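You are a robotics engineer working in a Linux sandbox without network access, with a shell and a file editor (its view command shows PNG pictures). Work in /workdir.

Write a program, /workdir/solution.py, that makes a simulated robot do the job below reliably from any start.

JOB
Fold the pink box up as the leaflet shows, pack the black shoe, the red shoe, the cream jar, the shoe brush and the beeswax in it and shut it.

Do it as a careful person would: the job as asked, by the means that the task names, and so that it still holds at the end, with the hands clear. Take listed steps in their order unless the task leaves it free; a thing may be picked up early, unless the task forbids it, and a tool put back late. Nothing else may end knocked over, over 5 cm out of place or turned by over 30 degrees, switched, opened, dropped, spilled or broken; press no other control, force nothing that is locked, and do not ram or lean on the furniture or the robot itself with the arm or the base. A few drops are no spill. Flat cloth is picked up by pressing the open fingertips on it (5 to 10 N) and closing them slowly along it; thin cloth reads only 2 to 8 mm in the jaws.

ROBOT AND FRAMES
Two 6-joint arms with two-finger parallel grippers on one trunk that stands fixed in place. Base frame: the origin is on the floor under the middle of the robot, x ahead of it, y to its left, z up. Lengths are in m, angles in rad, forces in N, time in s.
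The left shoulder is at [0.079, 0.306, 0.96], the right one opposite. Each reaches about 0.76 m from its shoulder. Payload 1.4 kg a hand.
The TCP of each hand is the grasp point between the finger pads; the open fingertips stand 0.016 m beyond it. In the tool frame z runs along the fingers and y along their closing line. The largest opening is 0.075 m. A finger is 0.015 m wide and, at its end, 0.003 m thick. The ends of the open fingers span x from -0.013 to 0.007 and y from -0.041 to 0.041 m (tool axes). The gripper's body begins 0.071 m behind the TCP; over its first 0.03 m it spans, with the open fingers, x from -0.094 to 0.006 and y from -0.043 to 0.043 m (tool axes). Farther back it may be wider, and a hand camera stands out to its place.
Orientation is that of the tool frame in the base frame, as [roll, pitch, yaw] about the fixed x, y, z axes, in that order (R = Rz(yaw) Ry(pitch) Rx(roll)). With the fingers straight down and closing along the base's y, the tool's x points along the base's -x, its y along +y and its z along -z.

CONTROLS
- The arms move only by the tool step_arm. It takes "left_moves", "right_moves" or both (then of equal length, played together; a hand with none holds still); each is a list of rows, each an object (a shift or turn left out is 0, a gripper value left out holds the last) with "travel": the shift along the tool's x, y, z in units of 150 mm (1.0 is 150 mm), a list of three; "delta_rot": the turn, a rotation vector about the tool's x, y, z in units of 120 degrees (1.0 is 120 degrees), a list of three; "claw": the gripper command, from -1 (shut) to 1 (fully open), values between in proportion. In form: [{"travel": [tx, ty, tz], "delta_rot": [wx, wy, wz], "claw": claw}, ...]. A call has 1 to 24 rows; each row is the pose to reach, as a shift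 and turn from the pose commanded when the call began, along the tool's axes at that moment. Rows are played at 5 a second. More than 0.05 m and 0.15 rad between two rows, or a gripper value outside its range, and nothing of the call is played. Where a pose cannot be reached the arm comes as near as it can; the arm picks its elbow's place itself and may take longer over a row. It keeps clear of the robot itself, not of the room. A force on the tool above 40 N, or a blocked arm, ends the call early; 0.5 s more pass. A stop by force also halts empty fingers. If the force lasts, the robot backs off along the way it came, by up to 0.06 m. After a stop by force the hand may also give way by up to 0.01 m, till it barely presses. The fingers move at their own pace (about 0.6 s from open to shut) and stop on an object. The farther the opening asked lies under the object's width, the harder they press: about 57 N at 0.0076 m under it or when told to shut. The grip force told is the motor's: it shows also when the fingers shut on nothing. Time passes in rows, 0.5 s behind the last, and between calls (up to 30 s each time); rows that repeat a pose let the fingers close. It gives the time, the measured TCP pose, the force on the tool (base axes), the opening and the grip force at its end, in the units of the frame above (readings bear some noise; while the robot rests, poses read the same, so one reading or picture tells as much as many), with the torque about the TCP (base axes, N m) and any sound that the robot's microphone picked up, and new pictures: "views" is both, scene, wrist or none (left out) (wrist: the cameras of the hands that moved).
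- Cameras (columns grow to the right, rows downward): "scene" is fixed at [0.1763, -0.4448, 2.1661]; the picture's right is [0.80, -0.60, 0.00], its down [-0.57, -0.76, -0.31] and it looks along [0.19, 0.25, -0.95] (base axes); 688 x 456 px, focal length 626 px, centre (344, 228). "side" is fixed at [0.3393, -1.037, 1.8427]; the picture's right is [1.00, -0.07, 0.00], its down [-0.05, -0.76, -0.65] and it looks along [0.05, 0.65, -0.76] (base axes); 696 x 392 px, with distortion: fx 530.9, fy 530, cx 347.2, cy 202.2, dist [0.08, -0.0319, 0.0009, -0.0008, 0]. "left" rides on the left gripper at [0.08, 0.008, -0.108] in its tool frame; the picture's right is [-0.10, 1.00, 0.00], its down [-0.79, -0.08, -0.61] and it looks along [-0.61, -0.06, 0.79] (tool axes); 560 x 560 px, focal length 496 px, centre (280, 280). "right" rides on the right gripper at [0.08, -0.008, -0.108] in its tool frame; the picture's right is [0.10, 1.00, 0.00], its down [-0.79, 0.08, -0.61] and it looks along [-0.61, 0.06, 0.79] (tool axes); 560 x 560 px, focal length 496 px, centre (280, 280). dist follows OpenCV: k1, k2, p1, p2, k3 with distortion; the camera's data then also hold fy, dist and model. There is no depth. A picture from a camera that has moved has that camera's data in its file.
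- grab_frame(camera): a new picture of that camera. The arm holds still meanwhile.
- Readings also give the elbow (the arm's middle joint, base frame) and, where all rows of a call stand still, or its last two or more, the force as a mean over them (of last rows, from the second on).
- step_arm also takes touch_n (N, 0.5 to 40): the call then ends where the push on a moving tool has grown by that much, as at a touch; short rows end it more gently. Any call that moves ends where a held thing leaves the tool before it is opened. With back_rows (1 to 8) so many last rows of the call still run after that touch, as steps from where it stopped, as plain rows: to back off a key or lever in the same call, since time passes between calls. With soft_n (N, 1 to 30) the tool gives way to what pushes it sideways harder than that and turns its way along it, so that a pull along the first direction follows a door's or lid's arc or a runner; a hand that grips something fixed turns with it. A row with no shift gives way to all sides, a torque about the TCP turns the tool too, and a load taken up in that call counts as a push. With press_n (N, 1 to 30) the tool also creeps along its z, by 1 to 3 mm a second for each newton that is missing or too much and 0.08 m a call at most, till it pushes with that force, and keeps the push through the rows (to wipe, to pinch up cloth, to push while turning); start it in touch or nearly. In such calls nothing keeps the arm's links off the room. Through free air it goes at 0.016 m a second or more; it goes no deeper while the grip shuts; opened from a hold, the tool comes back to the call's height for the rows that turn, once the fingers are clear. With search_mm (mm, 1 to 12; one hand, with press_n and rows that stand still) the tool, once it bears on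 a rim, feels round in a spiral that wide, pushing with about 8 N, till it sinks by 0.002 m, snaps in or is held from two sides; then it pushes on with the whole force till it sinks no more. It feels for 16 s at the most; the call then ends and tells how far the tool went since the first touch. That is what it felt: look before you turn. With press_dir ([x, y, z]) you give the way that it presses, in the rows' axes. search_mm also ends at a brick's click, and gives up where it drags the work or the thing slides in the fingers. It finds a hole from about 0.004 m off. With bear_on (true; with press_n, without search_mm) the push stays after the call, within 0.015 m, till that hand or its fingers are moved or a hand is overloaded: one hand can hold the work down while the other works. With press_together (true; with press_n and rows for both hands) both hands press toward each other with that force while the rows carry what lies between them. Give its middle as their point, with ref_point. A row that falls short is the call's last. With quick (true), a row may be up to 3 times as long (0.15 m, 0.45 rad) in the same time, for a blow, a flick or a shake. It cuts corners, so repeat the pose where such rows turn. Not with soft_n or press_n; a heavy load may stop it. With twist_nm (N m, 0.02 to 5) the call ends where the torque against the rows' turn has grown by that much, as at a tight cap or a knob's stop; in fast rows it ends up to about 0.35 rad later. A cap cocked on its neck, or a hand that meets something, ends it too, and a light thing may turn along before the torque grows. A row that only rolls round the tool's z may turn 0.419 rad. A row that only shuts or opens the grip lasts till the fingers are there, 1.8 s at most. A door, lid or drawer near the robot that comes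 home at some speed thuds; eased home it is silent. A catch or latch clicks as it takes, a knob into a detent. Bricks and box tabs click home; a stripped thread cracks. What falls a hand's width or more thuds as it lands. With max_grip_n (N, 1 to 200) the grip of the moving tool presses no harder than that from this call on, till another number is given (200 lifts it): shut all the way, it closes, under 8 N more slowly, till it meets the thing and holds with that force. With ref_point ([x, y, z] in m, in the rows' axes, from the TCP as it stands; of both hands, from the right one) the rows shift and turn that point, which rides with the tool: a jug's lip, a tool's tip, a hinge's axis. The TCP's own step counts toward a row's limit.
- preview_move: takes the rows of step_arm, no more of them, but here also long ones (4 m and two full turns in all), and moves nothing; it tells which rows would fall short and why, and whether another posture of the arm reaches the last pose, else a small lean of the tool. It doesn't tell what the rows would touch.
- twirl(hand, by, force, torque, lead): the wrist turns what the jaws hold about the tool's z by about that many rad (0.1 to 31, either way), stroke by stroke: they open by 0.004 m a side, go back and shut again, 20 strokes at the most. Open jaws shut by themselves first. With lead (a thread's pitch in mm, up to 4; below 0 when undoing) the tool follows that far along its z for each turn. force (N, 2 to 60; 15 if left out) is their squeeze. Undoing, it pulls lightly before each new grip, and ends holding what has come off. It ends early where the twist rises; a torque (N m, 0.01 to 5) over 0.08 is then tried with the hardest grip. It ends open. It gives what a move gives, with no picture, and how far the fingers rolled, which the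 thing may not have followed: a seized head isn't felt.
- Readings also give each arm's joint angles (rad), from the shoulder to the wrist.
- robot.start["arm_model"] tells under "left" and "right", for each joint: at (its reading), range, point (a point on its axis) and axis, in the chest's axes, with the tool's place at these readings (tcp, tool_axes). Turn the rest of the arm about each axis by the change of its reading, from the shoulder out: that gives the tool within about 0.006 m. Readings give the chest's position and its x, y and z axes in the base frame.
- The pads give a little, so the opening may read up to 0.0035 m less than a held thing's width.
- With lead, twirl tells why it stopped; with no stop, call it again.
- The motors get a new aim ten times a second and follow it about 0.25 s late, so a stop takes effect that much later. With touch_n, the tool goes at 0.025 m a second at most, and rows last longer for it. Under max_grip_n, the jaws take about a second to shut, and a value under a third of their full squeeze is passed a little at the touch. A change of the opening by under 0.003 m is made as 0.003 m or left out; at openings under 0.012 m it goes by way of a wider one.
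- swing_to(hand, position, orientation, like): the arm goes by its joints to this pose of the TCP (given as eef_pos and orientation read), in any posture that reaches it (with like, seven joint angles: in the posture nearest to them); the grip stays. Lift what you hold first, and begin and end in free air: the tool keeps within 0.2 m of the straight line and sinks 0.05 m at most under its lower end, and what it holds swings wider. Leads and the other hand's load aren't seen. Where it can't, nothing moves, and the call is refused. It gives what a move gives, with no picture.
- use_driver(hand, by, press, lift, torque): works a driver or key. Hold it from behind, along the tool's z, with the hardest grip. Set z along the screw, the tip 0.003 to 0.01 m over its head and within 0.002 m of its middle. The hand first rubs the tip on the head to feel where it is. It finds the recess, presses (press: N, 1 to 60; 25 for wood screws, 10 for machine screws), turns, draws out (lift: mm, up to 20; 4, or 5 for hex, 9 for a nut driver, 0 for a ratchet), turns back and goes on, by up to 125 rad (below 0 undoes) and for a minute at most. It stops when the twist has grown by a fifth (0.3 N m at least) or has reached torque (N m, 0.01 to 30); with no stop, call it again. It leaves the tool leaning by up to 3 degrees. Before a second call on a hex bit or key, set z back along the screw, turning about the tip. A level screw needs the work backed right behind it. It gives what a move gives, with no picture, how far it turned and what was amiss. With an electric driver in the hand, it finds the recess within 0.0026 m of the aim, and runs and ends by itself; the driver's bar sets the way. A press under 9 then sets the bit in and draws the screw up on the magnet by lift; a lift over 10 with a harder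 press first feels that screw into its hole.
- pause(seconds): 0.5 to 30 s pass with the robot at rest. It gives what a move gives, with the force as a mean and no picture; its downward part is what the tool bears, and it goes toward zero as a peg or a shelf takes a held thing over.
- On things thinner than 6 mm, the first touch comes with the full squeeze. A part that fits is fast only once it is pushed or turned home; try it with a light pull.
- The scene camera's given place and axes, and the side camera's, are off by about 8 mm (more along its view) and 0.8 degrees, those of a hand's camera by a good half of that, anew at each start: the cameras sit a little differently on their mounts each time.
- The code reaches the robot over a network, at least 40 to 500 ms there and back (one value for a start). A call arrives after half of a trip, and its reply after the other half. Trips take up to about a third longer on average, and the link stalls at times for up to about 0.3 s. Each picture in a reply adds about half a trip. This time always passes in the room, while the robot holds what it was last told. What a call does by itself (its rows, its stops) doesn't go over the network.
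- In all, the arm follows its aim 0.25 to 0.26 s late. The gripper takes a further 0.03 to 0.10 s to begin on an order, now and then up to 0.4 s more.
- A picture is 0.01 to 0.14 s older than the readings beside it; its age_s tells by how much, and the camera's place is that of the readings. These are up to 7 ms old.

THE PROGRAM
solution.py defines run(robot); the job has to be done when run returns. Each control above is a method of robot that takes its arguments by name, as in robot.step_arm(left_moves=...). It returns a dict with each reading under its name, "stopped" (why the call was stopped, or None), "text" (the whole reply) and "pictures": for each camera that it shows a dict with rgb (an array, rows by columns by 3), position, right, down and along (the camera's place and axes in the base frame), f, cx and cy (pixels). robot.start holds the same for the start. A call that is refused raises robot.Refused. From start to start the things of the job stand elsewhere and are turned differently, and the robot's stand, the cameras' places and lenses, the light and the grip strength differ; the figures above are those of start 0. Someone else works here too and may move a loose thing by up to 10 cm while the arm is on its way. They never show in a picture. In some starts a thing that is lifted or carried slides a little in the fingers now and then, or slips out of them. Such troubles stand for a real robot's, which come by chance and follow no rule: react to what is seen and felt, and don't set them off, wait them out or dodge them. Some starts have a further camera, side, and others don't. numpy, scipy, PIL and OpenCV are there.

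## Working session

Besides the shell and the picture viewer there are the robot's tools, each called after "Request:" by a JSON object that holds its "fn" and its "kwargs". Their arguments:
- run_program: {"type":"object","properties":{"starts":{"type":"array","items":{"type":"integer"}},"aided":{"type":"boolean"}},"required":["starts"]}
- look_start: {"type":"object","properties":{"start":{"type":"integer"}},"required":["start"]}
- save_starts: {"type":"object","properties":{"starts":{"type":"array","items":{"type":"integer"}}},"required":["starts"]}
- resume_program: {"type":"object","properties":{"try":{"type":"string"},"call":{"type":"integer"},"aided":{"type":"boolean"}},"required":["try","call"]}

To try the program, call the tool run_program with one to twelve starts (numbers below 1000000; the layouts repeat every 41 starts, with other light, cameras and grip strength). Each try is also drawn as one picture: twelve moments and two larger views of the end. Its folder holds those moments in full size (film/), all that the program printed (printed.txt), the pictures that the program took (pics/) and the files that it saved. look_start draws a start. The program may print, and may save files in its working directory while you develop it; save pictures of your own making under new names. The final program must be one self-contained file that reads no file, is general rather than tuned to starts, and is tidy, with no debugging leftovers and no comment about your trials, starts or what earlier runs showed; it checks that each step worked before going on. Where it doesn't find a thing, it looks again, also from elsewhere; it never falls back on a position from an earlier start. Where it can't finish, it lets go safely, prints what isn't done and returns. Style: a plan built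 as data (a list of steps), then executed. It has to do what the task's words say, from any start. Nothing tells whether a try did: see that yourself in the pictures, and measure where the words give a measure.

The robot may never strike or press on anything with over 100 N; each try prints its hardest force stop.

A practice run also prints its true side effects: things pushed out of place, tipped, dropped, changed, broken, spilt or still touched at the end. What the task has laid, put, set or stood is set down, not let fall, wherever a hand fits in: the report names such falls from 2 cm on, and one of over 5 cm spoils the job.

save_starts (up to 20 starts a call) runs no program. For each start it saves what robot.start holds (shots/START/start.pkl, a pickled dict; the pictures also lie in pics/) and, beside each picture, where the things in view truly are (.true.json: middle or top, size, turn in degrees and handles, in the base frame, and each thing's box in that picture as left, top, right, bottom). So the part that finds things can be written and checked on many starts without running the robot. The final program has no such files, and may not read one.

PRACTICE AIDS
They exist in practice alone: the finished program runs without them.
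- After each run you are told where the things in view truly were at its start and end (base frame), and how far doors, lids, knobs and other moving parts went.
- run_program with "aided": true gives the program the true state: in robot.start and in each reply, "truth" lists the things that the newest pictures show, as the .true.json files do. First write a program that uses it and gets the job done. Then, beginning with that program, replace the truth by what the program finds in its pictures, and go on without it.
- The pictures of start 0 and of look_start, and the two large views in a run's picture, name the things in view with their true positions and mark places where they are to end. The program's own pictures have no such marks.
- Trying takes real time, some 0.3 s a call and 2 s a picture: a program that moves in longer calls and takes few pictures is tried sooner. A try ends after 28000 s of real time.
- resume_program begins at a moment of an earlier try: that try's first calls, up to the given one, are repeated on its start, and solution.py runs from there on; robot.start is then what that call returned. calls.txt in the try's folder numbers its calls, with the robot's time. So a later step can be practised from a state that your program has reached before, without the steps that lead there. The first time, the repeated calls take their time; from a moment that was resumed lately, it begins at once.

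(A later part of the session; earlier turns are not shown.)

```bash
cd /workdir && grep -h " gripped " runs/10[4-8]_start*/log.txt | grep -v "g[0-9.]*/[0-9]" | head -3; sed -i "s/if ' gripped miss' in l:/if ' gripped miss' in l and name and re.search(r'g(-?[\\\\d.]+)\/(-?\\\\d+)',l):/" gs.py; sed -n 7,14p gs.py;  python3 gs.py 104 105 106 107 108
```

```text
  130 gripped miss [-0.7 -1.1 -0.6] P [ 0.1 -0.   0.2] g39 SR46
  573 gripped miss [-1.6  0.4 -2.2] P [-0.1  0.   1.1] g40 SR88 FL90 FR90 BR89 FW89 WT78 IW101
  595 gripped miss [ 2.6  0.1 -0.9] P [-0.6 -0.4  1.3] g43 BL89 BW30 WL87 FLAP67
        m=re.match(r'== DO (\w+ ?\w*) score .*?Grasp (\w)\{\}(\(.*?\)) c(\d+)',l)
        if m: name,kind=m[1],m[3]+' c'+m[4]
        elif l.startswith('== DO') or l.startswith('== leg'): kind='aside'
        if l.startswith('== aside') and kind=='aside': name=re.match(r'== aside (\D+) -?\d',l)[1]
        if ' gripped miss' in l and name and re.search(r'g(-?[\d.]+)/(-?\d+)',l):
            g=re.search(r"g(-?[\d.]+)/(-?\d+)",l); nxt=' '.join(L[i+1:i+4])
            C[(name.split()[-1],kind)].append(g[1]+('!' if 'not between' in nxt else 's' if 'left the tool' in nxt or 'slipped' in nxt else ''))
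for k in sorted(C):
('shoe', '(0, -15, 0) c2') 38.5 38.0 38.8 38.2 38.9 38.2s 37.9 38.2 38.5 38.6 38.8 39.7 38.1 38.4 38.2 39.2 39.1 39.1 39.5 39.3
('shoe', '(0, -30, -23) c15') 0.0! 0.0!
('shoe', '(0, -30, 0) c10') 40.8 39.3 38.8
('shoe', '(0, -30, 0) c3') 39.8 39.1 39.2 38.7 39.2 0.0! 38.2 37.4
('shoe', '(0, -30, 0) c7') 39.2 37.8 40.3
('shoe', '(0, -45, -23) c24') 0.2! 0.0! 0.0! 0.9!
('shoe', '(0, -45, 0) c12') 35.0!
('shoe', '(0, -45, 0) c20') 0.0!
('shoe', '(0, -45, 0) c4') 41.3
('shoe', '(0, -45, 0) c8') 36.6
('shoe', '(0, 0, 0) c0') 39.2 38.2 39.6 40.0 39.8 39.4 38.8 37.8 39.0 39.4 39.3 38.5 38.6 39.4 38.6 40.3 38.4 39.0 38.2 39.8 38.7 39.8
('shoe', 'aside') 37.6 38.0 38.8 38.8 40.3 39.0 36.7 40.9 39.3 35.2 40.0 39.6 36.7 37.9 38.9 38.5 38.9 36.6 39.2 38.4 38.8 39.1 38.1 39.1 34.3 37.4 39.2 37.5 34.8 37.7 39.4 37.4 38.4 35.8 34.9 35.4 40.3 36.8 38.9 39.0 40.3 34.3 38.7 38.8 38.3s 39.4 39.2 38.5 38.6 39.2 0.0! 38.9 39.4 37.8 40.2 40.3 39.9 39.7 38.4 40.3 41.4 39.0 37.0 39.1 37.0 39.1 42.8 37.5
```

```bash
cd /workdir && for s in 201 185; do echo -- $s; grep -n "red\|REFUSED\|Setback\|drag\|drawn\|gripped\|STAGE" runs/108_start$s/log.txt | grep -v "survey" | sed -E 's/ (FL|FR|BL|BR|FW|WT|IW|SL|SR|WL|WR|BW|LID|FLAP)-?[0-9]+//g' | cut -c1-150 | awk '/STAGE 3/{exit} {print}'; done; grep -c . runs/108_start201/calls.txt; sed -n 59,61p runs/108_start201/calls.txt | cut -c1-400
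```

```text
-- 201
1:== STAGE 0 calibrate the arms
30:== STAGE 1 bring the things within reach
31:  REFUSED 60 swing_to it found no way there; nothing moved
32:Setback: it found no way there; nothing moved
35:== STAGE 2 fold up the sides
42:  72 gripped miss [-0.6  1.5  2. ] P [-0.2 -0.  -0.3] g37.0/17 
46:  REFUSED 87 swing_to it found no way there; nothing moved
47:Setback: it found no way there; nothing moved
53:  REFUSED 89 swing_to it found no way there; nothing moved
54:Setback: it found no way there; nothing moved
60:  REFUSED 91 swing_to it found no way there; nothing moved
61:Setback: it found no way there; nothing moved
71:  104 gripped miss [-1.4  1.7 -1. ] P [0.2 0.3 1. ] g29.7/16 
78:  125 gripped miss [-1.9  1.3 -1.3] P [-0.2 -0.1 -0. ] g39.1/17 
86:  152 gripped miss [-1.6  0.1 -1. ] P [-0.2  0.1  0.6] g42.8/16 
-- 185
1:== STAGE 0 calibrate the arms
30:== STAGE 1 bring the things within reach
31:  REFUSED 106 swing_to it found no way there; nothing moved
32:Setback: it found no way there; nothing moved
35:== STAGE 2 fold up the sides
68:Setback: the right side slipped off the finger
1073
59 79.2 s grab_frame
60 81.6 s grab_frame
61 88.9 s swing_to
```

```bash
cd /workdir && for s in 201 185; do echo -- $s; grep -n "red shoe\|drag\|drawn" runs/108_start$s/log.txt | grep -v "survey" | sed -E 's/ (FL|FR|BL|BR|FW|WT|IW|SL|SR|WL|WR|BW|LID|FLAP)-?[0-9]+//g' | cut -c1-150 | head -14; done; grep -n "== leg\|== stat" runs/108_start201/log.txt | head -8 | cut -c1-150; cat src/i_move.py
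```

```text
-- 201
210:  403 ('drag', 27) miss [-1.6 -0.2 -1. ] P [0.7 1.2 1.8] g0.0/41
211:  404 ('drag', 23) miss [-1.5 -0.  -0.8] P [0.6 1.  1.5] g0.0/40
212:  405 ('drag', 19) miss [-1.7 -0.   2. ] P [-0.2 -0.4 -1. ] g0.0/40
213:  406 ('drag', 15) miss [-3.5 -2.2  5.8] P [-0.4 -0.8 -2.8] g0.0/41
214:  407 drawn miss [ 0.2 -5.3  5.4] P [ 1.9  0.2 -4.7] g0.0/41
218:== aside red shoe -10 left [244.1 152.   99. ] [597. 223.  60.]
219:  look red shoe 0.73 [-1.  1. -3.] 76
220:  look red shoe 0.73 [ 0. -1.  0.] 85
223:  look red shoe 0.77 [0. 0. 2.] 84
225:  look red shoe 0.74 [-2.  2.  0.] 86
334:== aside red shoe -2 left [595. 221.  62.] [ 297. -277.   90.]
335:  look red shoe 0.72 [0. 2. 2.] 63
338:  look red shoe 0.22 [ 8.  19.  14.9] 19
340:  look red shoe 0.26 [  27.  -24. -263.] 46
-- 185
398:== DO red shoe score 12 at [463.8 -59.5  89.2] Drag l{}
399:  832 ('drag', 27) miss [-0.7  0.1 -0.9] P [ 0.4 -0.1  0.9] g0.0/46
400:  833 ('drag', 23) miss [-0.9 -0.  -0.4] P [ 0.3 -0.1  0.6] g0.0/46
401:  834 ('drag', 19) miss [-0.7  0.4  2.2] P [-0.4  0.1 -1. ] g0.0/46
402:  835 ('drag', 15) miss [-1.3 -0.1  6. ] P [-1.4  0.4 -3. ] g0.0/46
403:  836 drawn miss [-2.1  1.6  5.5] P [ 1.5 -0.5 -4.9] g0.0/46
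409:== aside red shoe 6 left [249.6 168.5 103. ] [282. 269.   0.]
410:  look red shoe 0.70 [0. 2. 0.] 65
411:  look red shoe 0.77 [ 1. -1.  0.] 75
414:  look red shoe 0.69 [-6.  -3.   9.1] 71
416:  look red shoe 0.74 [1. 0. 0.] 79
446:== DO red shoe score 16 at [445.4  30.1  90. ] Grasp l{}(0, 0, 0) c0 Grasp l{}(0, 0, 0) c4
447:  look red shoe 0.73 [0. 2. 0.] 77
448:  look red shoe 0.68 [1. 0. 0.] 65
37:== station [340.  105.   67.5] 2.49
38:== leg [ 329.5 -157.9    7.3] [325.  120.   67.5] 28 of 30 [(array([133., 175.]), 0), (array([105., -91.]), 30)]
51:== station [320.  135.   67.5] 2.56
52:== leg [ 329.5 -157.9    7.2] [325.  120.   62.9] 27 of 29 [(array([133., 175.]), 0), (array([ 100., -140.]), 30)]
58:== station [360.  135.   67.5] 2.55
59:== leg [ 329.5 -157.8    7.3] [325.  120.   62.9] 27 of 30 [(array([133., 175.]), 0), (array([ 100., -140.]), 30)]
65:== station [ 300. -120.  120.] 1.59
66:== leg [ 329.6 -157.9    7.3] [ 300. -240.   71.] 19 of 36 [(array([105.,  88.]), 15), (array([ 100., -140.]), 15)]
# ---------------------------------------------------------------- moving the box

def glide(stops):
    """The box's poses, at most 20 mm and 5 degrees apart, on the straight ways between places."""
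    stops = np.array(stops)
    legs = [np.linspace(a, b, int(max(length((b - a)[:2]) / 20, abs(b - a)[2] / 5)) + 2)[1:] for a, b in zip(stops, stops[1:])]
    return box_at(*np.concatenate([stops[:1], *legs]).T)


def box_room(cell, boxes):
    """The room that the box has at some poses: to the fixtures, to the robot, and before it tips off the table."""
    points = apply(boxes, surface(cell.world.angles(), lowest=0)[::2])
    rooms = [cKDTree(cell.fixtures).query(points, distance_upper_bound=40)[0] - 5, distance_to(BEAM, points),
             length(points[..., :2]) - COLUMN, cell.inside_table(apply(boxes, [(0, 0, 0), (0, 55, 0)])) - 30]
    return np.min([room.min(-1) for room in rooms], 0)


class Routes:
    """The ways on which the box has room to go from where it is: straight, or by a spot on which it is turned."""

    def __init__(self, cell):
        self.cell, self.start, self.spans = cell, place_of(cell.world.box()), {}
        self.least = min(10, box_room(cell, cell.world.box()) - 2)

    def clear(self, boxes):
        return box_room(self.cell, boxes) >= self.least

    def span(self, spot):
        """The least and the greatest turn that the box can make on a spot."""
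        if spot not in self.spans:
            self.spans[spot] = 1, -1
            if self.clear(glide([self.start, (*spot, self.start[2])])).all():
                clear = self.clear(box_at(*spot, self.start[2] + np.arange(0, 361, 6)))
                self.spans[spot] = 6 - 6 * np.cumprod(clear[::-1]).sum(), 6 * np.cumprod(clear).sum() - 6
        return self.spans[spot]

    def to(self, goal):
        """The box's poses on the shortest way to a goal, if there is one."""
        start, goal, options = self.start, place_of(goal), []
        turn = wrap(goal[2] - start[2])
        for turn in (turn, turn - np.copysign(360, turn)):
            options += [(turn, None)] + [(turn, spot) for spot in itertools.product(range(250, 501, 25), range(-240, 241, 40))]

        def stops(turn, spot):
            return np.array([start] + ([(*spot, start[2]), (*spot, start[2] + turn)] if spot else []) + [(*goal[:2], start[2] + turn)])

        for turn, spot in sorted(options, key=lambda option: length(np.diff(stops(*option), axis=0) * (1, 1, 4)).sum()):
            if spot is None or self.span(spot)[0] <= turn <= self.span(spot)[1]:
                if self.clear(glide(stops(turn, spot)[-2:])).all():
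                    return glide(stops(turn, spot))


class Press:
    """Shut fingertips that press on a spot of the flat blank and take it along."""

    FORCE, DRAG = 9.0, 0.4
    SPOTS = [(panel.format(end), (sign * x, y)) for sign, end in zip((-1, 1), ENDS) for panel, x, y in (
        ("inner wall", 100, -140), ("front wall", 105, -91), ("{} front ear", 142, -94), ("{} back ear", 142, 88),
        ("back wall", 105, 88), ("{} wing", 133, 175), ("lid", 95, 130), ("lid", 95, 215), ("lid flap", 85, 252))]

    def __init__(self, arm, spot, lean):
        self.arm, self.spot, self.lean = arm, np.array([*spot, CARD]), lean

    def at(self, box, height=0.0, way=None):
        """Over the spot, or pressing on it and dragging it some way."""
        point, end = apply(box, self.spot) + (0, 0, height), np.array([-FINGER_END * np.sign(self.lean), 0, TIP])
        force = (0, 0, 0) if way is None else self.FORCE * (self.DRAG * unit(way) - (0, 0, 1))
        return Pose(shift(*point) @ upright(self.arm.hand, point, self.lean) @ shift(*-end), 0.0, force, end)

    def along(self, boxes):
        return [self.at(box, 0, way) for box, way in zip(boxes, np.gradient(apply(boxes, self.spot), axis=0))]


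def best_slide(cell, boxes):
    """The two presses that can take the blank farthest through a row of poses, and how many poses that is."""
    angles, options = cell.world.angles(), {}
    flat = [spot for panel, spot in Press.SPOTS if apply(unfold(np.eye(4), angles)[panel], (*spot, 0))[2] < 1.5]
    for hand, arm in cell.arms.items():
        presses = [Press(arm, spot, lean) for spot in flat for lean in (0, 15, 30)]
        poses = stack([stack([press.at(boxes[0], 60), *press.along(boxes)]) for press in presses])
        room, filled = sweep(arm, poses, cell.fixtures)
        room[:, 1:] = np.minimum(room[:, 1:], hand_clearance(inverse(boxes) @ poses.tool[:, 1:], poses.gap[:, 1:], surface(angles)))
        options[hand] = list(zip(presses, np.minimum.accumulate(room, 1), filled))
    pairs = []
    for (this, this_room, these), (that, that_room, those) in itertools.product(*options.values()):
        span, room = length(this.spot - that.spot), np.minimum(this_room, that_room)
        if span > 150 and room[2] > 5:
            cost = max(300 - span, 0) / 15 + (this.lean + that.lean) / 10
            pairs.append(((room > 5).sum() - 1, min(room[room > 5][-1], 12) - cost, [this, that], these, those))
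    best = (1, 0, None)
    for count, score, presses, these, those in sorted(pairs, key=lambda pair: pair[:2], reverse=True):
        if count > best[0]:
            clear = np.minimum.accumulate(between(these, those)) > 12
            best = max(best, (min(count, clear.sum() - 1), score, presses), key=lambda option: option[:2])
    return best[0], best[2]


def slide(cell, presses, boxes):
    def move(poses, **options):
        cell.move({press.arm: poses(press) for press in presses}, **options)

    park(cell)
    for press in presses:
        travel(press.arm, press.at(boxes[0], 60))
    check_box(cell, HANDS)
    move(lambda press: [press.at(boxes[0], 8)], step=20)
    move(lambda press: [press.at(boxes[0]), press.at(boxes[0], 0, np.zeros(3)), press.along(boxes)[0]], step=6)
    move(lambda press: press.along(boxes)[1:], step=11)
    cell.world.set_box(boxes[-1], 8, 3)
    move(lambda press: [press.at(boxes[-1], 0, np.zeros(3)), press.at(boxes[-1]), Pose(raised(press.arm, press.at(boxes[-1]).tool, 60))], step=12)


def best_pinch(cell, boxes, ways):
    best = (1, -np.inf, None)
    for arm in cell.arms.values():
        rooms = dict(zip(ways.ways, ways.room))
        for count, box in enumerate(boxes, 1):
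            rooms = {way: min(room, rooms[way]) for way, room, _ in ways.open_to(arm, box, cell.fixtures) if way in rooms and room > 5}
            if not rooms:
                break
            way = max(rooms, key=lambda way: rooms[way] - way.cost)
            best = max(best, (count, rooms[way] - way.cost, way.given(arm, boxes[0])), key=lambda option: option[:2])
    return best[0], best[2]


def best_carry(cell, boxes):
    """How far through a row of poses a pinch can take the box, and that pinch. The latched front wall is the best handle."""
    angles = cell.world.angles()
    sides = [f"{end} side" for end in ENDS if angles[f"{end} side"] > 75]
    if angles["inner wall"] > 80:
        count, pinch = best_pinch(cell, boxes, Ways(front_pinches(-95, -50, 0, 50, 95), np.r_[surface(angles, sides + FRONT), cell.contents()]))
        if count >= min(len(boxes), 3):
            return count, pinch
    walls = [crease_frame(angles, name) @ ry(4) @ shift(y=y, z=30 if cell.packed else 23) @ rz(90) for name in sides for y in (-35, 0, 35)]
    return best_pinch(cell, boxes, Ways(pinches(Pinch, walls), np.r_[surface(angles, sides), cell.contents()]))


def carry(cell, pinch, boxes):
    with in_place(cell, pinch) as arm:
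        take_hold(pinch)
        start = inverse(cell.world.box())
        arm.move(*[pinch.at(0, 1).moved(box @ start) for box in boxes[1:]], step=14, turn=5)
        arm.settle(1.5)
        pinch.frame = boxes[-1]
        cell.world.set_box(boxes[-1], 6, 2)
        let_go(pinch)


def bring_box(cell, goal):
    """Take the box to a goal leg by leg: by a wall if one stands, else by pressing on it."""
    for _ in range(8):
        if (apart(cell.world.box(), goal) < (10, 4)).all():
            return
        boxes = Routes(cell).to(goal)
        expect(boxes is not None, "the box has no way to where it should go")
        walled = any(cell.world.angle(f"{end} side") > 75 for end in ENDS)
        count, means = (best_carry if walled else best_slide)(cell, boxes)
        expect(count > 1, "the hands cannot move the box on")
        print("== leg", place_of(boxes[0]), place_of(boxes[count - 1]), count, "of", len(boxes), means.arm.hand if walled else [(p.spot[:2], p.lean) for p in means])  #D
        start, leg = inverse(boxes[0]), boxes[:count]
        poses = [means.at(0).moved(box @ start) for box in leg] if walled else [pose for press in means for pose in press.along(leg)]
        if not make_room(cell, Space(cell, boxes, poses)):
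            (carry if walled else slide)(cell, means, leg)
        survey(cell)
    raise Stuck("the box does not get to where it should go")
```

```bash
cd /workdir && cat > /tmp/e3.py <<'E'
from ed import *
sub('e_start.py','''    if arm.load is not None:
        return arm.move(*map(Pose, best[2]), step=30, turn=7, holding=True)
    up, over = best[1]
    if up[2, 3] > ends[0, 2, 3]:
        arm.move(Pose(up), step=40)
    arm.swing(Pose(over, pose.gap))
''','''    _, (up, over), way = best
    if arm.load is not None:
        return arm.move(*map(Pose, way), step=30, turn=7, holding=True)
    if up[2, 3] > ends[0, 2, 3]:
        arm.move(Pose(up), step=40)
    try:
        arm.swing(Pose(over, pose.gap))
    except arm.cell.robot.Refused:
        arm.move(*[Pose(tool, pose.gap) for tool in way[3:-3]], step=30, turn=7)
''')
sub('h_pack.py','(0,) if plain or long < 60 else (0, -long // 5, long // 5)','(0,) if plain or name != "shoe brush" else (0, -17, 17)')
E
python3 /tmp/e3.py; sed -i 's/raw<6/raw<11/' t_hope.py; python3 t_hope.py; for s in 128 137 140 142; do echo -- $s; grep -B6 "cannot follow" runs/108_start$s/log.txt | sed -E 's/ (FL|FR|BL|BR|FW|WT|IW|SL|SR|WL|WR|BW|LID|FLAP)-?[0-9]+//g' | grep -v "see \|CHECK\|survey"| cut -c1-230; done
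```

```text
0 shoe brush [ 709. -358.   14.] raw 8 room 17
3 black shoe [668. 235. -74.] raw 10 room 22
3 beeswax [ 681. -281.  173.] raw 10 room 22
9 black shoe [217. 212. 101.] raw 4 room 15
18 cream jar [ 199. -373.   26.] raw 7 room 14
19 shoe brush [ 393. -477.  -14.] raw 9 room 20
21 red shoe [195. 190. 101.] raw -inf room -1
25 black shoe [ 669.  199. -101.] raw 5 room 22
37 red shoe [190. 173.  96.] raw -inf room -1
38 shoe brush [ 690. -385.  -62.] raw 10 room 22
39 red shoe [389. 316.  -3.] raw 9 room 16
-- 128
== leg [ 402.5 -195.1   -3.8] [ 379.3 -152.2   68.5] 16 of 22 [(array([-105.,   88.]), 15), (array([ 100., -140.]), 30)]
  check ('left', 'right') True [1.2 0.1]
  !! 135 left hand out of reach, approached as far as the arm can: row 9 (row 9: the arm would meet the other arm; short by 0.004 m and 0.017 rad)
  !! 136 left hand out of reach, approached as far as the arm can: row 3 (row 3: the arm would meet the other arm; short by 0.004 m and 0.0 rad)
  !! 137 left hand out of reach, approached as far as the arm can: row 1 (row 1: the arm would meet the other arm; short by 0.004 m and 0.0 rad)
Setback: an arm cannot follow its way
--
  279 14 tip [40.   7.7] P [-10.8   0.3   2.2] g75.1/0
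  280 18 tip [-3.2 13.4] P [-1.9 -0.2  0.4] g75.1/0
  287 anch tip [40.8 -1.1] P [-7.6  0.  -2.1] g75.1/0
  !! 288 right hand out of reach, approached as far as the arm can: row 22 (row 22: the arm would meet the other arm; short by 0.004 m and 0.0 rad)
  288 up tip [-10.7  31.6] P [0.4 0.2 1.9] g75.1/0
  !! 289 right hand out of reach, approached as far as the arm can: row 1 (row 1: the arm would meet the other arm; short by 0.004 m and 0.052 rad)
Setback: an arm cannot follow its way
-- 137
  check ['right', 'left'] True [1.1 0.2]
  353 hold miss [-1.3  0.6 -0.7] P [-0.2  0.2 -7.9] g75.1/0
  check ['left', 'right'] True [1.8 0.3]
  357 clamped miss [-2.1  0.2  0.6] P [ 0.1  0.1 -0.4] g1.8/50
  !! 358 left hand out of reach, approached as far as the arm can: row 20 (row 20: the arm would meet the other arm; short by 0.003 m and 0.105 rad)
Setback: an arm cannot follow its way
-- 140
== leg [ 386.  -257.7   10.4] [364.9   0.4  50.7] 14 of 17 [(array([ 85., 252.]), 0), (array([-100., -140.]), 0)]
  check ('left', 'right') True [0.7 0. ]
  !! 135 left hand out of reach, approached as far as the arm can: row 2 (row 2: the arm would meet the robot's body; short by 0.006 m and 0.017 rad)
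  !! 136 left hand out of reach, approached as far as the arm can: row 1 (row 1: the arm would meet the robot's body; short by 0.011 m and 0.035 rad)
Setback: an arm cannot follow its way
-- 142
== leg [ 422.7 -140.9  -10.5] [ 373.1 -112.5   80.9] 20 of 25 [(array([-105.,   88.]), 15), (array([-100., -140.]), 0)]
  check ('left', 'right') True [1.2 0.1]
  !! 95 left hand out of reach, approached as far as the arm can: row 10 (row 10: the arm would meet the other arm; short by 0.005 m and 0.0 rad)
  !! 96 left hand out of reach, approached as far as the arm can: row 1 (row 1: the arm would meet the other arm; short by 0.008 m and 0.0 rad)
  !! 97 left hand out of reach, approached as far as the arm can: row 1 (row 1: the arm would meet the other arm; short by 0.007 m and 0.0 rad)
Setback: an arm cannot follow its way
```

```bash
cd /workdir && cat src/g_fold.py
```

```text
# ---------------------------------------------------------------- folding

def check_box(cell, hands, *ways):
    """Make sure from close by, else from above, that the box has not been moved, and let the ways follow it."""
    world, before = cell.world, cell.world.box()
    world.doubt_box(2, 0.7)
    seen = any(world.see_box(cell.look(hand)) > 0.6 for hand in hands) or world.see_box(cell.look("scene")) > 0.5
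    print("  check", hands, seen, apart(world.box(), before))  #D
    expect(seen and (apart(world.box(), before) < (12, 4)).all(), "the box is not where it was")
    for way in ways:
        way.follow(before, world.box())


def take_hold(hold):
    hold.arm.move(hold.at(45), hold.at(28))
    hold.arm.settle(1.5)
    hold.arm.move(*hold.prelude(), hold.at(8), hold.at(3), hold.at(0), *[hold.at(0, 1)] * 3, step=10)
    show("hold", hold)
    expect(length(hold.miss()) < 12 and hold.arm.gap() > 1, "the hand did not get hold of the box")


def let_go(hold):
    hold.arm.move(*[hold.at(0)] * 3, hold.at(15), hold.at(60), step=15)


def take_places(cell, way, hold=None):
    """Bring the working hand over its place, and let the other one hold the box."""
    park(cell, OTHER[way.arm.hand])
    travel(way.arm, Pose(way.outline()[0].tool, OPEN))
    if hold:
        travel(hold.arm, hold.at(60))
        check_box(cell, [hold.arm.hand, way.arm.hand], way, hold)
        take_hold(hold)
    check_box(cell, [way.arm.hand] + ([hold.arm.hand] if hold else []), way)


@contextlib.contextmanager
def in_place(cell, way, hold=None):
    take_places(cell, way, hold)
    yield way.arm
    if hold:
        let_go(hold)
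    park(cell, OTHER[way.arm.hand])


def swept(angles, name, *stages, without=()):
    """The box's points at all stages of a crease's turn."""
    fixed = set(PANELS) - set(family(name))
    return np.concatenate([surface(angles, without)] + [surface({**angles, name: stage}, fixed) for stage in stages])


class SideStroke(Finger):
    """The outer finger's pad lifts a side wall by its edge."""

    WIDTH, YIELD, FIRM, LEAN, GAP = 41.1, 5.7, 11.0, 4.0, 74.0

    def beside(self, height, force=(0, 0), off=5.0):
        return self.at(self.WIDTH + off, height - CARD / 2, self.LEAN, self.GAP, force)

    def along_arc(self, angle, rest, overlap, most):
        """The pose with the wall at an angle, its edge so far up the pad, and the force that this takes."""
        need = self.YIELD * np.clip((angle - rest) / (18 + 0.4 * rest), 0, 1)
        inward = min(most, max(need, 2.0) / max(sin(angle), 0.01))
        lift = (need - inward * sin(angle)) / max(cos(angle), 0.3)
        x, z = self.WIDTH * cos(angle) + CARD / 2 * sin(angle), self.WIDTH * sin(angle) - CARD / 2 * cos(angle)
        return self.at(x, z - overlap, self.LEAN, self.GAP, (-inward, lift))

    def outline(self):
        return [self.beside(60), self.along_arc(0, 0, 0, self.FIRM), self.along_arc(24, 0, 0, self.FIRM),
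                self.along_arc(45, 5, 3, 8), self.along_arc(70, 5, 3, 8)]


def lift_side_ways(angles, name):
    frame, outward = crease_frame(angles, name), np.sign(CREASE[name][0, 3])
    strokes = [SideStroke(frame, sense, pitch) for sense in (1, -1) for pitch in (-30, -20, -10, 0, 10, 20)]
    holding = holds([(-outward * x, 0) for x in (20, 45, 70)], (-35, -15, 0, 15, 35), (2 * outward, 0, -23))
    return [(Ways(strokes, surface(angles, family(name))), Ways(holding, swept(angles, name, 70)))]


def touch_table(finger, above, down):
    """Set the fingertip on the table, and take the height read there for the table's."""
    finger.arm.move(above)
    finger.arm.settle()
    finger.arm.move(Pose(down.tool, down.gap, at=down.at), down, step=5)
    if -1.5 < finger.miss()[2] < 5:
        finger.frame = shift(z=finger.miss()[2]) @ finger.frame


def meet_edge(stroke, force):
    """Push the finger against the flap's edge, and take the place where it stops for the edge's. Tells if it does stop."""
    touch_table(stroke, stroke.beside(10), stroke.beside(0, (0, -2)))
    stroke.arm.move(stroke.beside(0, (-3, -3), 0), stroke.beside(0, (-force, -2), 0), step=6)
    if length(stroke.miss()[:2]) > 16:
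        return False
    stroke.frame = shift(*np.clip(stroke.miss()[:2], -10, 10)) @ stroke.frame
    stroke.arm.move(stroke.beside(0, (-force, -2), 0), step=6)
    show("anch", stroke)
    return True


def lift_side(cell, name, stroke, hold):
    """A first, short stroke leaves the edge a little off the table, so that the second gets under it."""
    with in_place(cell, stroke, hold) as arm:
        frame = stroke.frame
        cell.world.set_angle(name, 0, 15)
        for angle in range(10, 39, 4) if meet_edge(stroke, stroke.FIRM) else ():
            arm.move(stroke.along_arc(angle, 0, 0, stroke.FIRM), step=3)
            show(angle, stroke)
            if stroke.push()[0] > -6:
                arm.move(stroke.at(10, 30, stroke.LEAN, stroke.GAP))
            if stroke.place()[1] > stroke.WIDTH * sin(23) - CARD / 2:
                break
        stroke.frame = frame
        arm.move(stroke.beside(12), step=12)
        if not meet_edge(stroke, 8):
            arm.move(stroke.beside(0))
        arm.move(*[stroke.along_arc(angle, 5, 3, 8) for angle in range(10, 71, 5)], step=3)
        show("up", stroke)
        lifted = stroke.push()[0] < -2.5
        stroke.frame = frame
        arm.move(stroke.at(stroke.place()[0], 35, stroke.LEAN, stroke.GAP), stroke.beside(35), stroke.beside(60), step=10)
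        expect(lifted, f"the {name} slipped off the finger")
        cell.world.set_angle(name, 43, 5)


class Clamp(Finger):
    """The jaws take a raised flap from its free edge and turn it round its crease; the table holds the rest flat."""

    RADIUS, PEAK = 18.0, 152.0

    def around(self, angle, inner=0.0, outer=0.0, back=0.0, press=0.0):
        """The tool in line with the flap at an angle, the pads so far to its inner and outer side."""
        radius = self.RADIUS + back
        return self.at(radius * cos(angle) + outer * sin(angle), radius * sin(angle) - outer * cos(angle),
                       90 - angle, inner + outer, (0, -press))

    def astride(self, back=0.0):
        return self.around(80, 8, 39, back)

    def outline(self):
        return [self.astride(60), self.astride(-6), self.around(110), self.around(self.PEAK, press=3)]


def bend_side_ways(angles, name):
    frame = crease_frame(angles, name)
    clamps = [Clamp(frame, sense, pitch) for sense in (1, -1) for pitch in (-40, -30, -20, -10, 0, 10, 20)]
    return [(Ways(clamps, surface(angles, family(name))), None)]


def bend_side(cell, name, clamp):
    """Bend a side far over, so that it springs back to upright. Jaws that have only its rim take it again, deeper."""
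    back = np.clip(20 * sin(cell.world.angle(name)) - clamp.RADIUS, -9, 0)
    with in_place(cell, clamp) as arm:
        arm.move(clamp.astride(60), clamp.astride(30))
        arm.settle(1.5)
        arm.move(clamp.astride(back))
        show("astride", clamp)
        cell.world.set_angle(name, 0, 30)
        arm.move(*[clamp.around(80, 8, outer, back) for outer in (30, 22, 14)])
        for _ in range(3):
            arm.move(*[clamp.around(80, half, half, back) for half in (8, 4, 0, 0, 0)])
            show("clamped", clamp)
            expect(arm.squeeze() or arm.gap() > 1, f"the {name} is not between the jaws")
            arm.move(*[clamp.around(angle, press=3) for angle in np.linspace(85, clamp.PEAK, 11)], turn=7)
            expect(arm.squeeze() or arm.gap() > 1, f"the {name} slipped from the jaws")
            if arm.gap() < 4 and clamp.place()[1] < 17.5:
                cell.call("pause", seconds=7)
                cell.creased.add(name)
            show("over", clamp)
            arm.move(*[clamp.around(angle) for angle in range(135, 84, -10)], *[clamp.around(85, 12, 12)] * 3)
            if name in cell.creased:
                break
            back = -2
        for crease in family(name):
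            cell.world.set_angle(crease, 85 if crease == name else -13, 4)
        arm.move(clamp.around(85, 12, 12, 60))
        show("rel", clamp)


def mix(before, after, share):
    return {name: angle + (after[name] - angle) * share for name, angle in before.items()}


class Grip(Way):
    """The jaws take a flap and lead it from where it stands over a peak, and back to where it will rest.

    With no pitch the tool points at the crease, else partly along it. To spare the wrist it may start rolled ahead
    of the flap, which the jaws then bring round as they shut.
    """

    def __init__(self, name, stages, sense, pitch, ahead, spot, play):
        self.name, self.spot, self.pitch, self.sense, self.ahead, self.play = name, spot, pitch, sense, ahead, play
        self.start, self.peak, self.rest = stages
        self.taken = {**self.start, name: self.start[name] + ahead}
        self.turn = rz(pitch) @ pose_of(np.c_[(0, sense, 0), (0, 0, -sense), (-1, 0, 0)])
        self.frame, self.cost = np.eye(4), ahead / 15

    def at(self, angles, play=0.0, back=0.0):
        lead, pivot = max(self.taken[self.name] - angles[self.name], 0), 8 * cos(self.pitch)
        flap = self.frame @ crease_frame(angles, self.name) @ ry(-angles[self.name]) @ shift(*self.spot)
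        return Pose(flap @ shift(pivot) @ ry(-lead) @ shift(-pivot) @ self.turn @ shift(z=-TIP - back), 2 * play + 0.5 * lead)

    def through(self, before, after, count):
        return [self.at(mix(before, after, share)) for share in np.linspace(0, 1, count)]

    def outline(self):
        return [self.at(self.start, self.play, 50), self.at(self.start, self.play), *self.through(self.taken, self.peak, 4),
                self.at(self.rest, 10, 50)]


def grip_ways(angles, name, peak, places, play, touched, holding, held=()):
    """Ways to grip a flap at places given as (pitch, spot), and to hold the box meanwhile."""
    peak = {**angles, **peak}
    rest = {**mix(peak, angles, 0.6), name: 0.635 * (peak[name] - 11)}
    grips = [Grip(name, (angles, peak, rest), sense, pitch, ahead, spot, play)
             for sense in (1, -1) for pitch, spot in places for ahead in (0, 25, 50)]
    stages = [mix(angles, peak, share) for share in (0, 0, 0, 1 / 3, 2 / 3, 1)] + [rest]
    return [(Ways(grips, [surface(stage, touched) for stage in stages]),
             Ways(holding, np.concatenate([surface(stage, held) for stage in stages[2:6]])))]


def ear_ways(angles, name):
    outward, up = np.sign(CREASE[name][0, 3]), np.sign(crease_frame(angles, name)[2, 1])
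    places = [(up * pitch, (33 - 6 * cos(pitch), up)) for pitch in (60, 75, 90, 105, 120)]
    spots = [(-outward * x, y) for x, y in ((65, 0), (80, 175), (0, 200), (70, -125))]
    side = PANELS[name][0]
    return grip_ways({**angles, side: 88}, name, {name: 153}, places, 17, (name, side), holds(spots, (-45, 0, 45, 90), (0, 0, -8)))


def wing_ways(angles, name):
    up = np.sign(CREASE[name][0, 3])
    places = [(up * pitch, (16 + 8 * sin(pitch), up * 18 * sin(pitch))) for pitch in (20, 40, 55, 70, 85)]
    return grip_ways(angles, name, {name: 150, "back wall": min(angles["back wall"], 30)}, places, 13, [name], front_pinches(-75, -40, 0, 40, 75), FRONT)


def flap_ways(angles, name):
    places = [(pitch, (15 + 6 * abs(sin(pitch)), 85 * np.sign(pitch) * (abs(pitch) > 35))) for pitch in range(-75, 76, 15)]
    return grip_ways(angles, name, {name: 118, "back wall": min(angles["back wall"], 20)}, places, 13, [name], front_pinches(-75, -40, 0, 40, 75), FRONT)


def turn_flap(cell, name, grip, hold):
    with in_place(cell, grip, hold) as arm:
        arm.move(*[grip.at(grip.start, grip.play, 50)] * 2, grip.at(grip.start, grip.play, 30))
        arm.settle(1.5)
        arm.move(*[grip.at(grip.start, play) for play in (grip.play, 9, 4)], *grip.through(grip.start, grip.taken, 5),
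                 *[grip.at(grip.taken)] * 3, step=10)
        show("clamped", grip)
        expect(arm.squeeze(), f"the {name} is not between the jaws")
        cell.world.set_angle(name, 40, 20)
        arm.move(*grip.through(grip.taken, grip.peak, 12), turn=7)
        expect(arm.squeeze(), f"the {name} slipped from the jaws")
        cell.call("pause", seconds=5)
        cell.creased.add(name)
        show("over", grip)
        arm.move(*grip.through(grip.peak, grip.rest, 6), *[grip.at(grip.rest, 10)] * 2, grip.at(grip.rest, 10, 50), turn=7)
        show("rel", grip)
        for crease in lineage(name):
            cell.world.set_angle(crease, grip.rest[crease], 5)


class Roll(Finger):
    """The inner fingertip lifts the front wall by the inner wall's edge, pushes it over and presses it down inside."""

    WIDTH, TORQUE, BACK, GAP, LEAN = 87.6, 270.0, 2.7, 55.0, -2.0
    TOP, TOP_WIDTH = 41.1, 6.6

    def tip(self, x, z, force=(0, 0), gap=GAP, lean=LEAN):
        return self.at(x, z, lean, gap, force, inner=True)

    def beside(self, height, force=(0, 0), off=5.0):
        return self.tip(self.WIDTH + self.BACK + off, height - CARD / 2, force)

    def rising(self, angle, overlap, rest=None, peak=45):
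        """The three panels rise as one, their edge so far up the finger's back; rest is where they spring back to."""
        need = np.interp(angle, (0, 22, 40, 85), (0, 300, 310, 220)) / self.WIDTH
        inward = min(8.0, max(need, 2.0) / max(sin(angle), 0.01))
        if rest:
            need *= np.clip((angle - rest) / (peak - rest), 0, 1)
            inward = need / sin(angle)
        lift = (need - inward * sin(angle)) / max(cos(angle), 0.3)
        x, z = self.WIDTH * cos(angle) + CARD / 2 * sin(angle), self.WIDTH * sin(angle) - CARD / 2 * cos(angle)
        return self.tip(x + self.BACK + 0.17 * overlap, z - overlap, (-inward, lift))

    def tipping(self, angle, overlap, more=0.0):
        """The front wall stands against the sides, and the inner wall tips over by an angle."""
        radius = self.WIDTH - self.TOP - overlap
        along, across = np.array([-sin(angle), cos(angle)]), np.array([-cos(angle), -sin(angle)])
        x, z = (self.BACK, self.TOP) + radius * along - CARD / 2 * across
        force = np.interp(angle, (0, 28, 90), (0, 255, 210)) / radius + more
        ease = np.interp(angle, (45, 80), (0, 1))
        return self.tip(x + 2 * ease, z, (1.3 * ease - force * cos(angle), -force * sin(angle)))

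    def tipped(self):
        """The angle to which the finger has tipped the inner wall."""
        x, z = self.place() - (self.BACK, self.TOP)
        return bearing(z, -x)

    def astride(self, gap, z, press=0.0):
        """The jaws lie round the doubled wall."""
        return self.tip(-4.5 - max(gap - 9, 0) / 2, z, (0, -press), gap, 0)

    def outline(self):
        return [self.beside(60), self.rising(0, 0), self.rising(45, 3), self.tipping(28, 8), self.tipping(60, 8),
                self.tip(-30, 31, (1, -10), 42, 0), self.tip(-8, 5, (0, -22), 0, 0)]


def roll_ways(angles, name):
    frame = crease_frame(angles, name)
    rolls = [Roll(frame, sense, pitch) for sense in (1, -1) for pitch in (-30, -20, -10, 0, 10, 20)]
    holding = holds([(x, 45) for x in (-35, 0, 35)], (70, 90, 110), (0, -3, -22))
    return [(Ways(rolls, surface(angles, FRONT)), Ways(holding, swept(angles, name, 90)))]


def loosen_front(roll):
    """Each stroke leaves the edge higher, so that the next gets farther under it."""
    arm, frame = roll.arm, roll.frame
    meet_edge(roll, 7)
    arm.move(*[roll.rising(angle, 0) for angle in (6, 12, 18, 20, 18, 12, 6)], roll.beside(4, (-2, 0), 0), roll.beside(4), step=4)
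    show("rel", roll)
    roll.frame = frame
    meet_edge(roll, 5)
    arm.move(*[roll.rising(angle, 3) for angle in range(5, 46, 5)], step=5)
    show(45, roll)
    expect(roll.push()[0] < -1.5, "the front wall slipped off the finger")
    arm.move(*[roll.rising(angle, 3, 20) for angle in range(40, 9, -10)], step=10)


def raise_front(roll, rest, bent):
    """Stand the front wall up from the angle at which it rests, and tip the inner wall over from how far it is bent."""
    arm, overlap = roll.arm, 9 + 0.16 * bent
    arm.move(roll.beside(6), step=10)
    arm.move(*[roll.rising(angle, overlap, rest, rest + 22) for angle in (*range(12, 61, 4), *range(65, 96, 5))], step=8)
    show(95, roll)
    for last in range(30, 91, 15):
        arm.move(*[roll.tipping(angle, 9) for angle in (last - 10, last - 5, last)], step=5)
        show(("tip", last, "%.0f" % roll.tipped()), roll)
        for more in (1.5, 3, 4.5):      # where the ears hold the wall back, the push must stay square to it
            if roll.tipped() < last - 10:
                arm.move(*[roll.tipping(roll.tipped() + lead, 9, more) for lead in (4, 8, 12)], step=5)
                show(("more", more, "%.0f" % roll.tipped()), roll)
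        arm.cell.world.set_angle("wall top", max(0.635 * (roll.tipped() - 22), bent), 7)
        expect(last <= bent + 20 or length(roll.push()) > 3, "the inner wall slipped off the finger")
        expect(roll.tipped() > last - 18, "the inner wall is caught on an ear")


def latch_front(cell, roll):
    """Press the inner wall down, pinch it home, and push it down under a light grip till its tabs click."""
    arm, clicks = roll.arm, cell.clicks
    for x, z, force in ((-30, 36, 8), (-30, 31, 10), (-28, 25, 10), (-26, 19, 9), (-23, 13, 7), (-23, 13, 10), (-23, 13, 13)):
        arm.move(roll.tip(x, z, (1, -force), 42, 0), step=4)
        show(("down", z), roll)
        if roll.place()[1] < 17:
            break
    expect(roll.place()[1] < 26, "the inner wall does not go down into the box")
    for gap in (26, 20, 14):
        arm.move(*[roll.tip(1.5 - gap, 10, (0, 0), gap, 0)] * 2, step=4)
    for grip in (15, 13, 16, 14, 18, 12):
        with contextlib.suppress(Stuck):
            if arm.gap() > 10:
                arm.move(*[roll.astride(0, 10)] * 6, *[roll.astride(0, 5, 22)] * 4, step=4, max_grip_n=200)
                show("pinched", roll)
            if cell.clicks < clicks + 2:
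                arm.move(*[roll.astride(0, 10)] * 2, *[roll.astride(20, 13)] * 4, step=4)
                arm.move(*[roll.astride(0, 13)] * 8, step=4, max_grip_n=grip)
                arm.move(*[roll.astride(0, 5, 22)] * 4, step=4)
                show(("pushed", grip, arm.reading("grasp_force")), roll)
        if cell.clicks >= clicks + 2:
            for crease, angle in (("front wall", 90), ("wall top", 80), ("inner wall", 100)):
                cell.world.set_angle(crease, angle, 0.05)
            break
    arm.move(roll.astride(0, 6), *[roll.astride(28, 8)] * 4, step=4, max_grip_n=200)
    expect(cell.clicks >= clicks + 2, "the inner wall's tabs did not click into their slots")
    arm.move(roll.astride(28, 70))
    show("rel", roll)


def roll_front(cell, name, roll, hold):
    world = cell.world
    rest, bent = world.angle(name), max(world.angle("wall top"), 0)
    with in_place(cell, roll, hold):
        world.set_angle(name, 20, 30)
        if rest < 14:
            loosen_front(roll)
        for end in ENDS:
            world.set_angle(f"{end} side", 88, 5)
        raise_front(roll, max(rest, 18), bent)
        latch_front(cell, roll)


class LidStroke(Finger):
    """The back of the shut fingers goes under the edge of the lid's flap and raises lid and back wall."""

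    WIDTH, TILT, MOST = 201.5, 8.0, 96.0

    def beside(self, height):
        return self.at(self.WIDTH + 12, height, 30, 0.0)

    def under(self, angle, rest=0.0):
        """The edge lies on the fingers' back at an angle; rest is where the lid springs back to."""
        need, overlap = np.interp(angle, (rest, rest + 26, 100), (0, 260, 220)) / self.WIDTH, 20.0
        lean, slant = np.interp(angle, (20, 80), (30, 10)), max(angle, 35)
        x = self.WIDTH * cos(angle) + 6 - overlap * sin(lean)
        return self.at(x, self.WIDTH * sin(angle) - overlap * cos(lean), lean, 0.0, (-need * cos(90 - slant), need * sin(90 - slant)))

    def outline(self):
        return [self.beside(70), self.beside(3)] + [self.under(angle) for angle in (10, 35, 60, 80, self.MOST)]


def raise_lid_ways(angles, name):
    frame = crease_frame(angles, name)
    strokes = [LidStroke(frame, sense, pitch, along) for sense in (1, -1) for pitch in (-30, -15, 0, 15) for along in (-60, 0, 60)]
    return [(Ways(strokes, surface(angles, family(name))),
             Ways(front_pinches(-60, 0, 60, height=15), swept({**angles, "lid": 22}, name, 20, 45, 70, 86, without=FRONT)))]


def raise_lid(cell, name, stroke, hold):
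    """The holding hand tips the box, so that the lid's edge comes off the table."""
    with in_place(cell, stroke, hold) as arm:
        toe = hold.frame @ shift(y=-72.2)
        hold.arm.move(hold.at(0, 1).moved(toe @ rx(stroke.TILT) @ inverse(toe)), turn=2)
        show("tilt", hold)
        arm.move(*[stroke.beside(70)] * 2, stroke.beside(25))
        arm.settle(1.5)
        arm.move(stroke.beside(3), stroke.under(7), step=8)
        show("under", stroke)
        cell.world.set_angle(name, 0, 30)
        arm.move(*[stroke.under(angle) for angle in range(10, 35, 4)], step=10)
        show(34, stroke)
        expect(stroke.push()[0] < -0.7, "the fingers did not get under the lid")
        hold.arm.move(hold.at(0, 1), turn=2)
        arm.move(*[stroke.under(angle) for angle in np.arange(36, stroke.MOST + 1, 4)], step=16)
        show("top", stroke)
        cell.call("pause", seconds=3)
        arm.move(*[stroke.under(angle, 54) for angle in range(92, 41, -5)], step=20)
        arm.move(Pose(shift(z=50) @ arm.goal.tool))
        show("back", stroke)
        cell.world.set_angle(name, 42, 15)
        cell.world.set_angle("lid", 1, 2)
```

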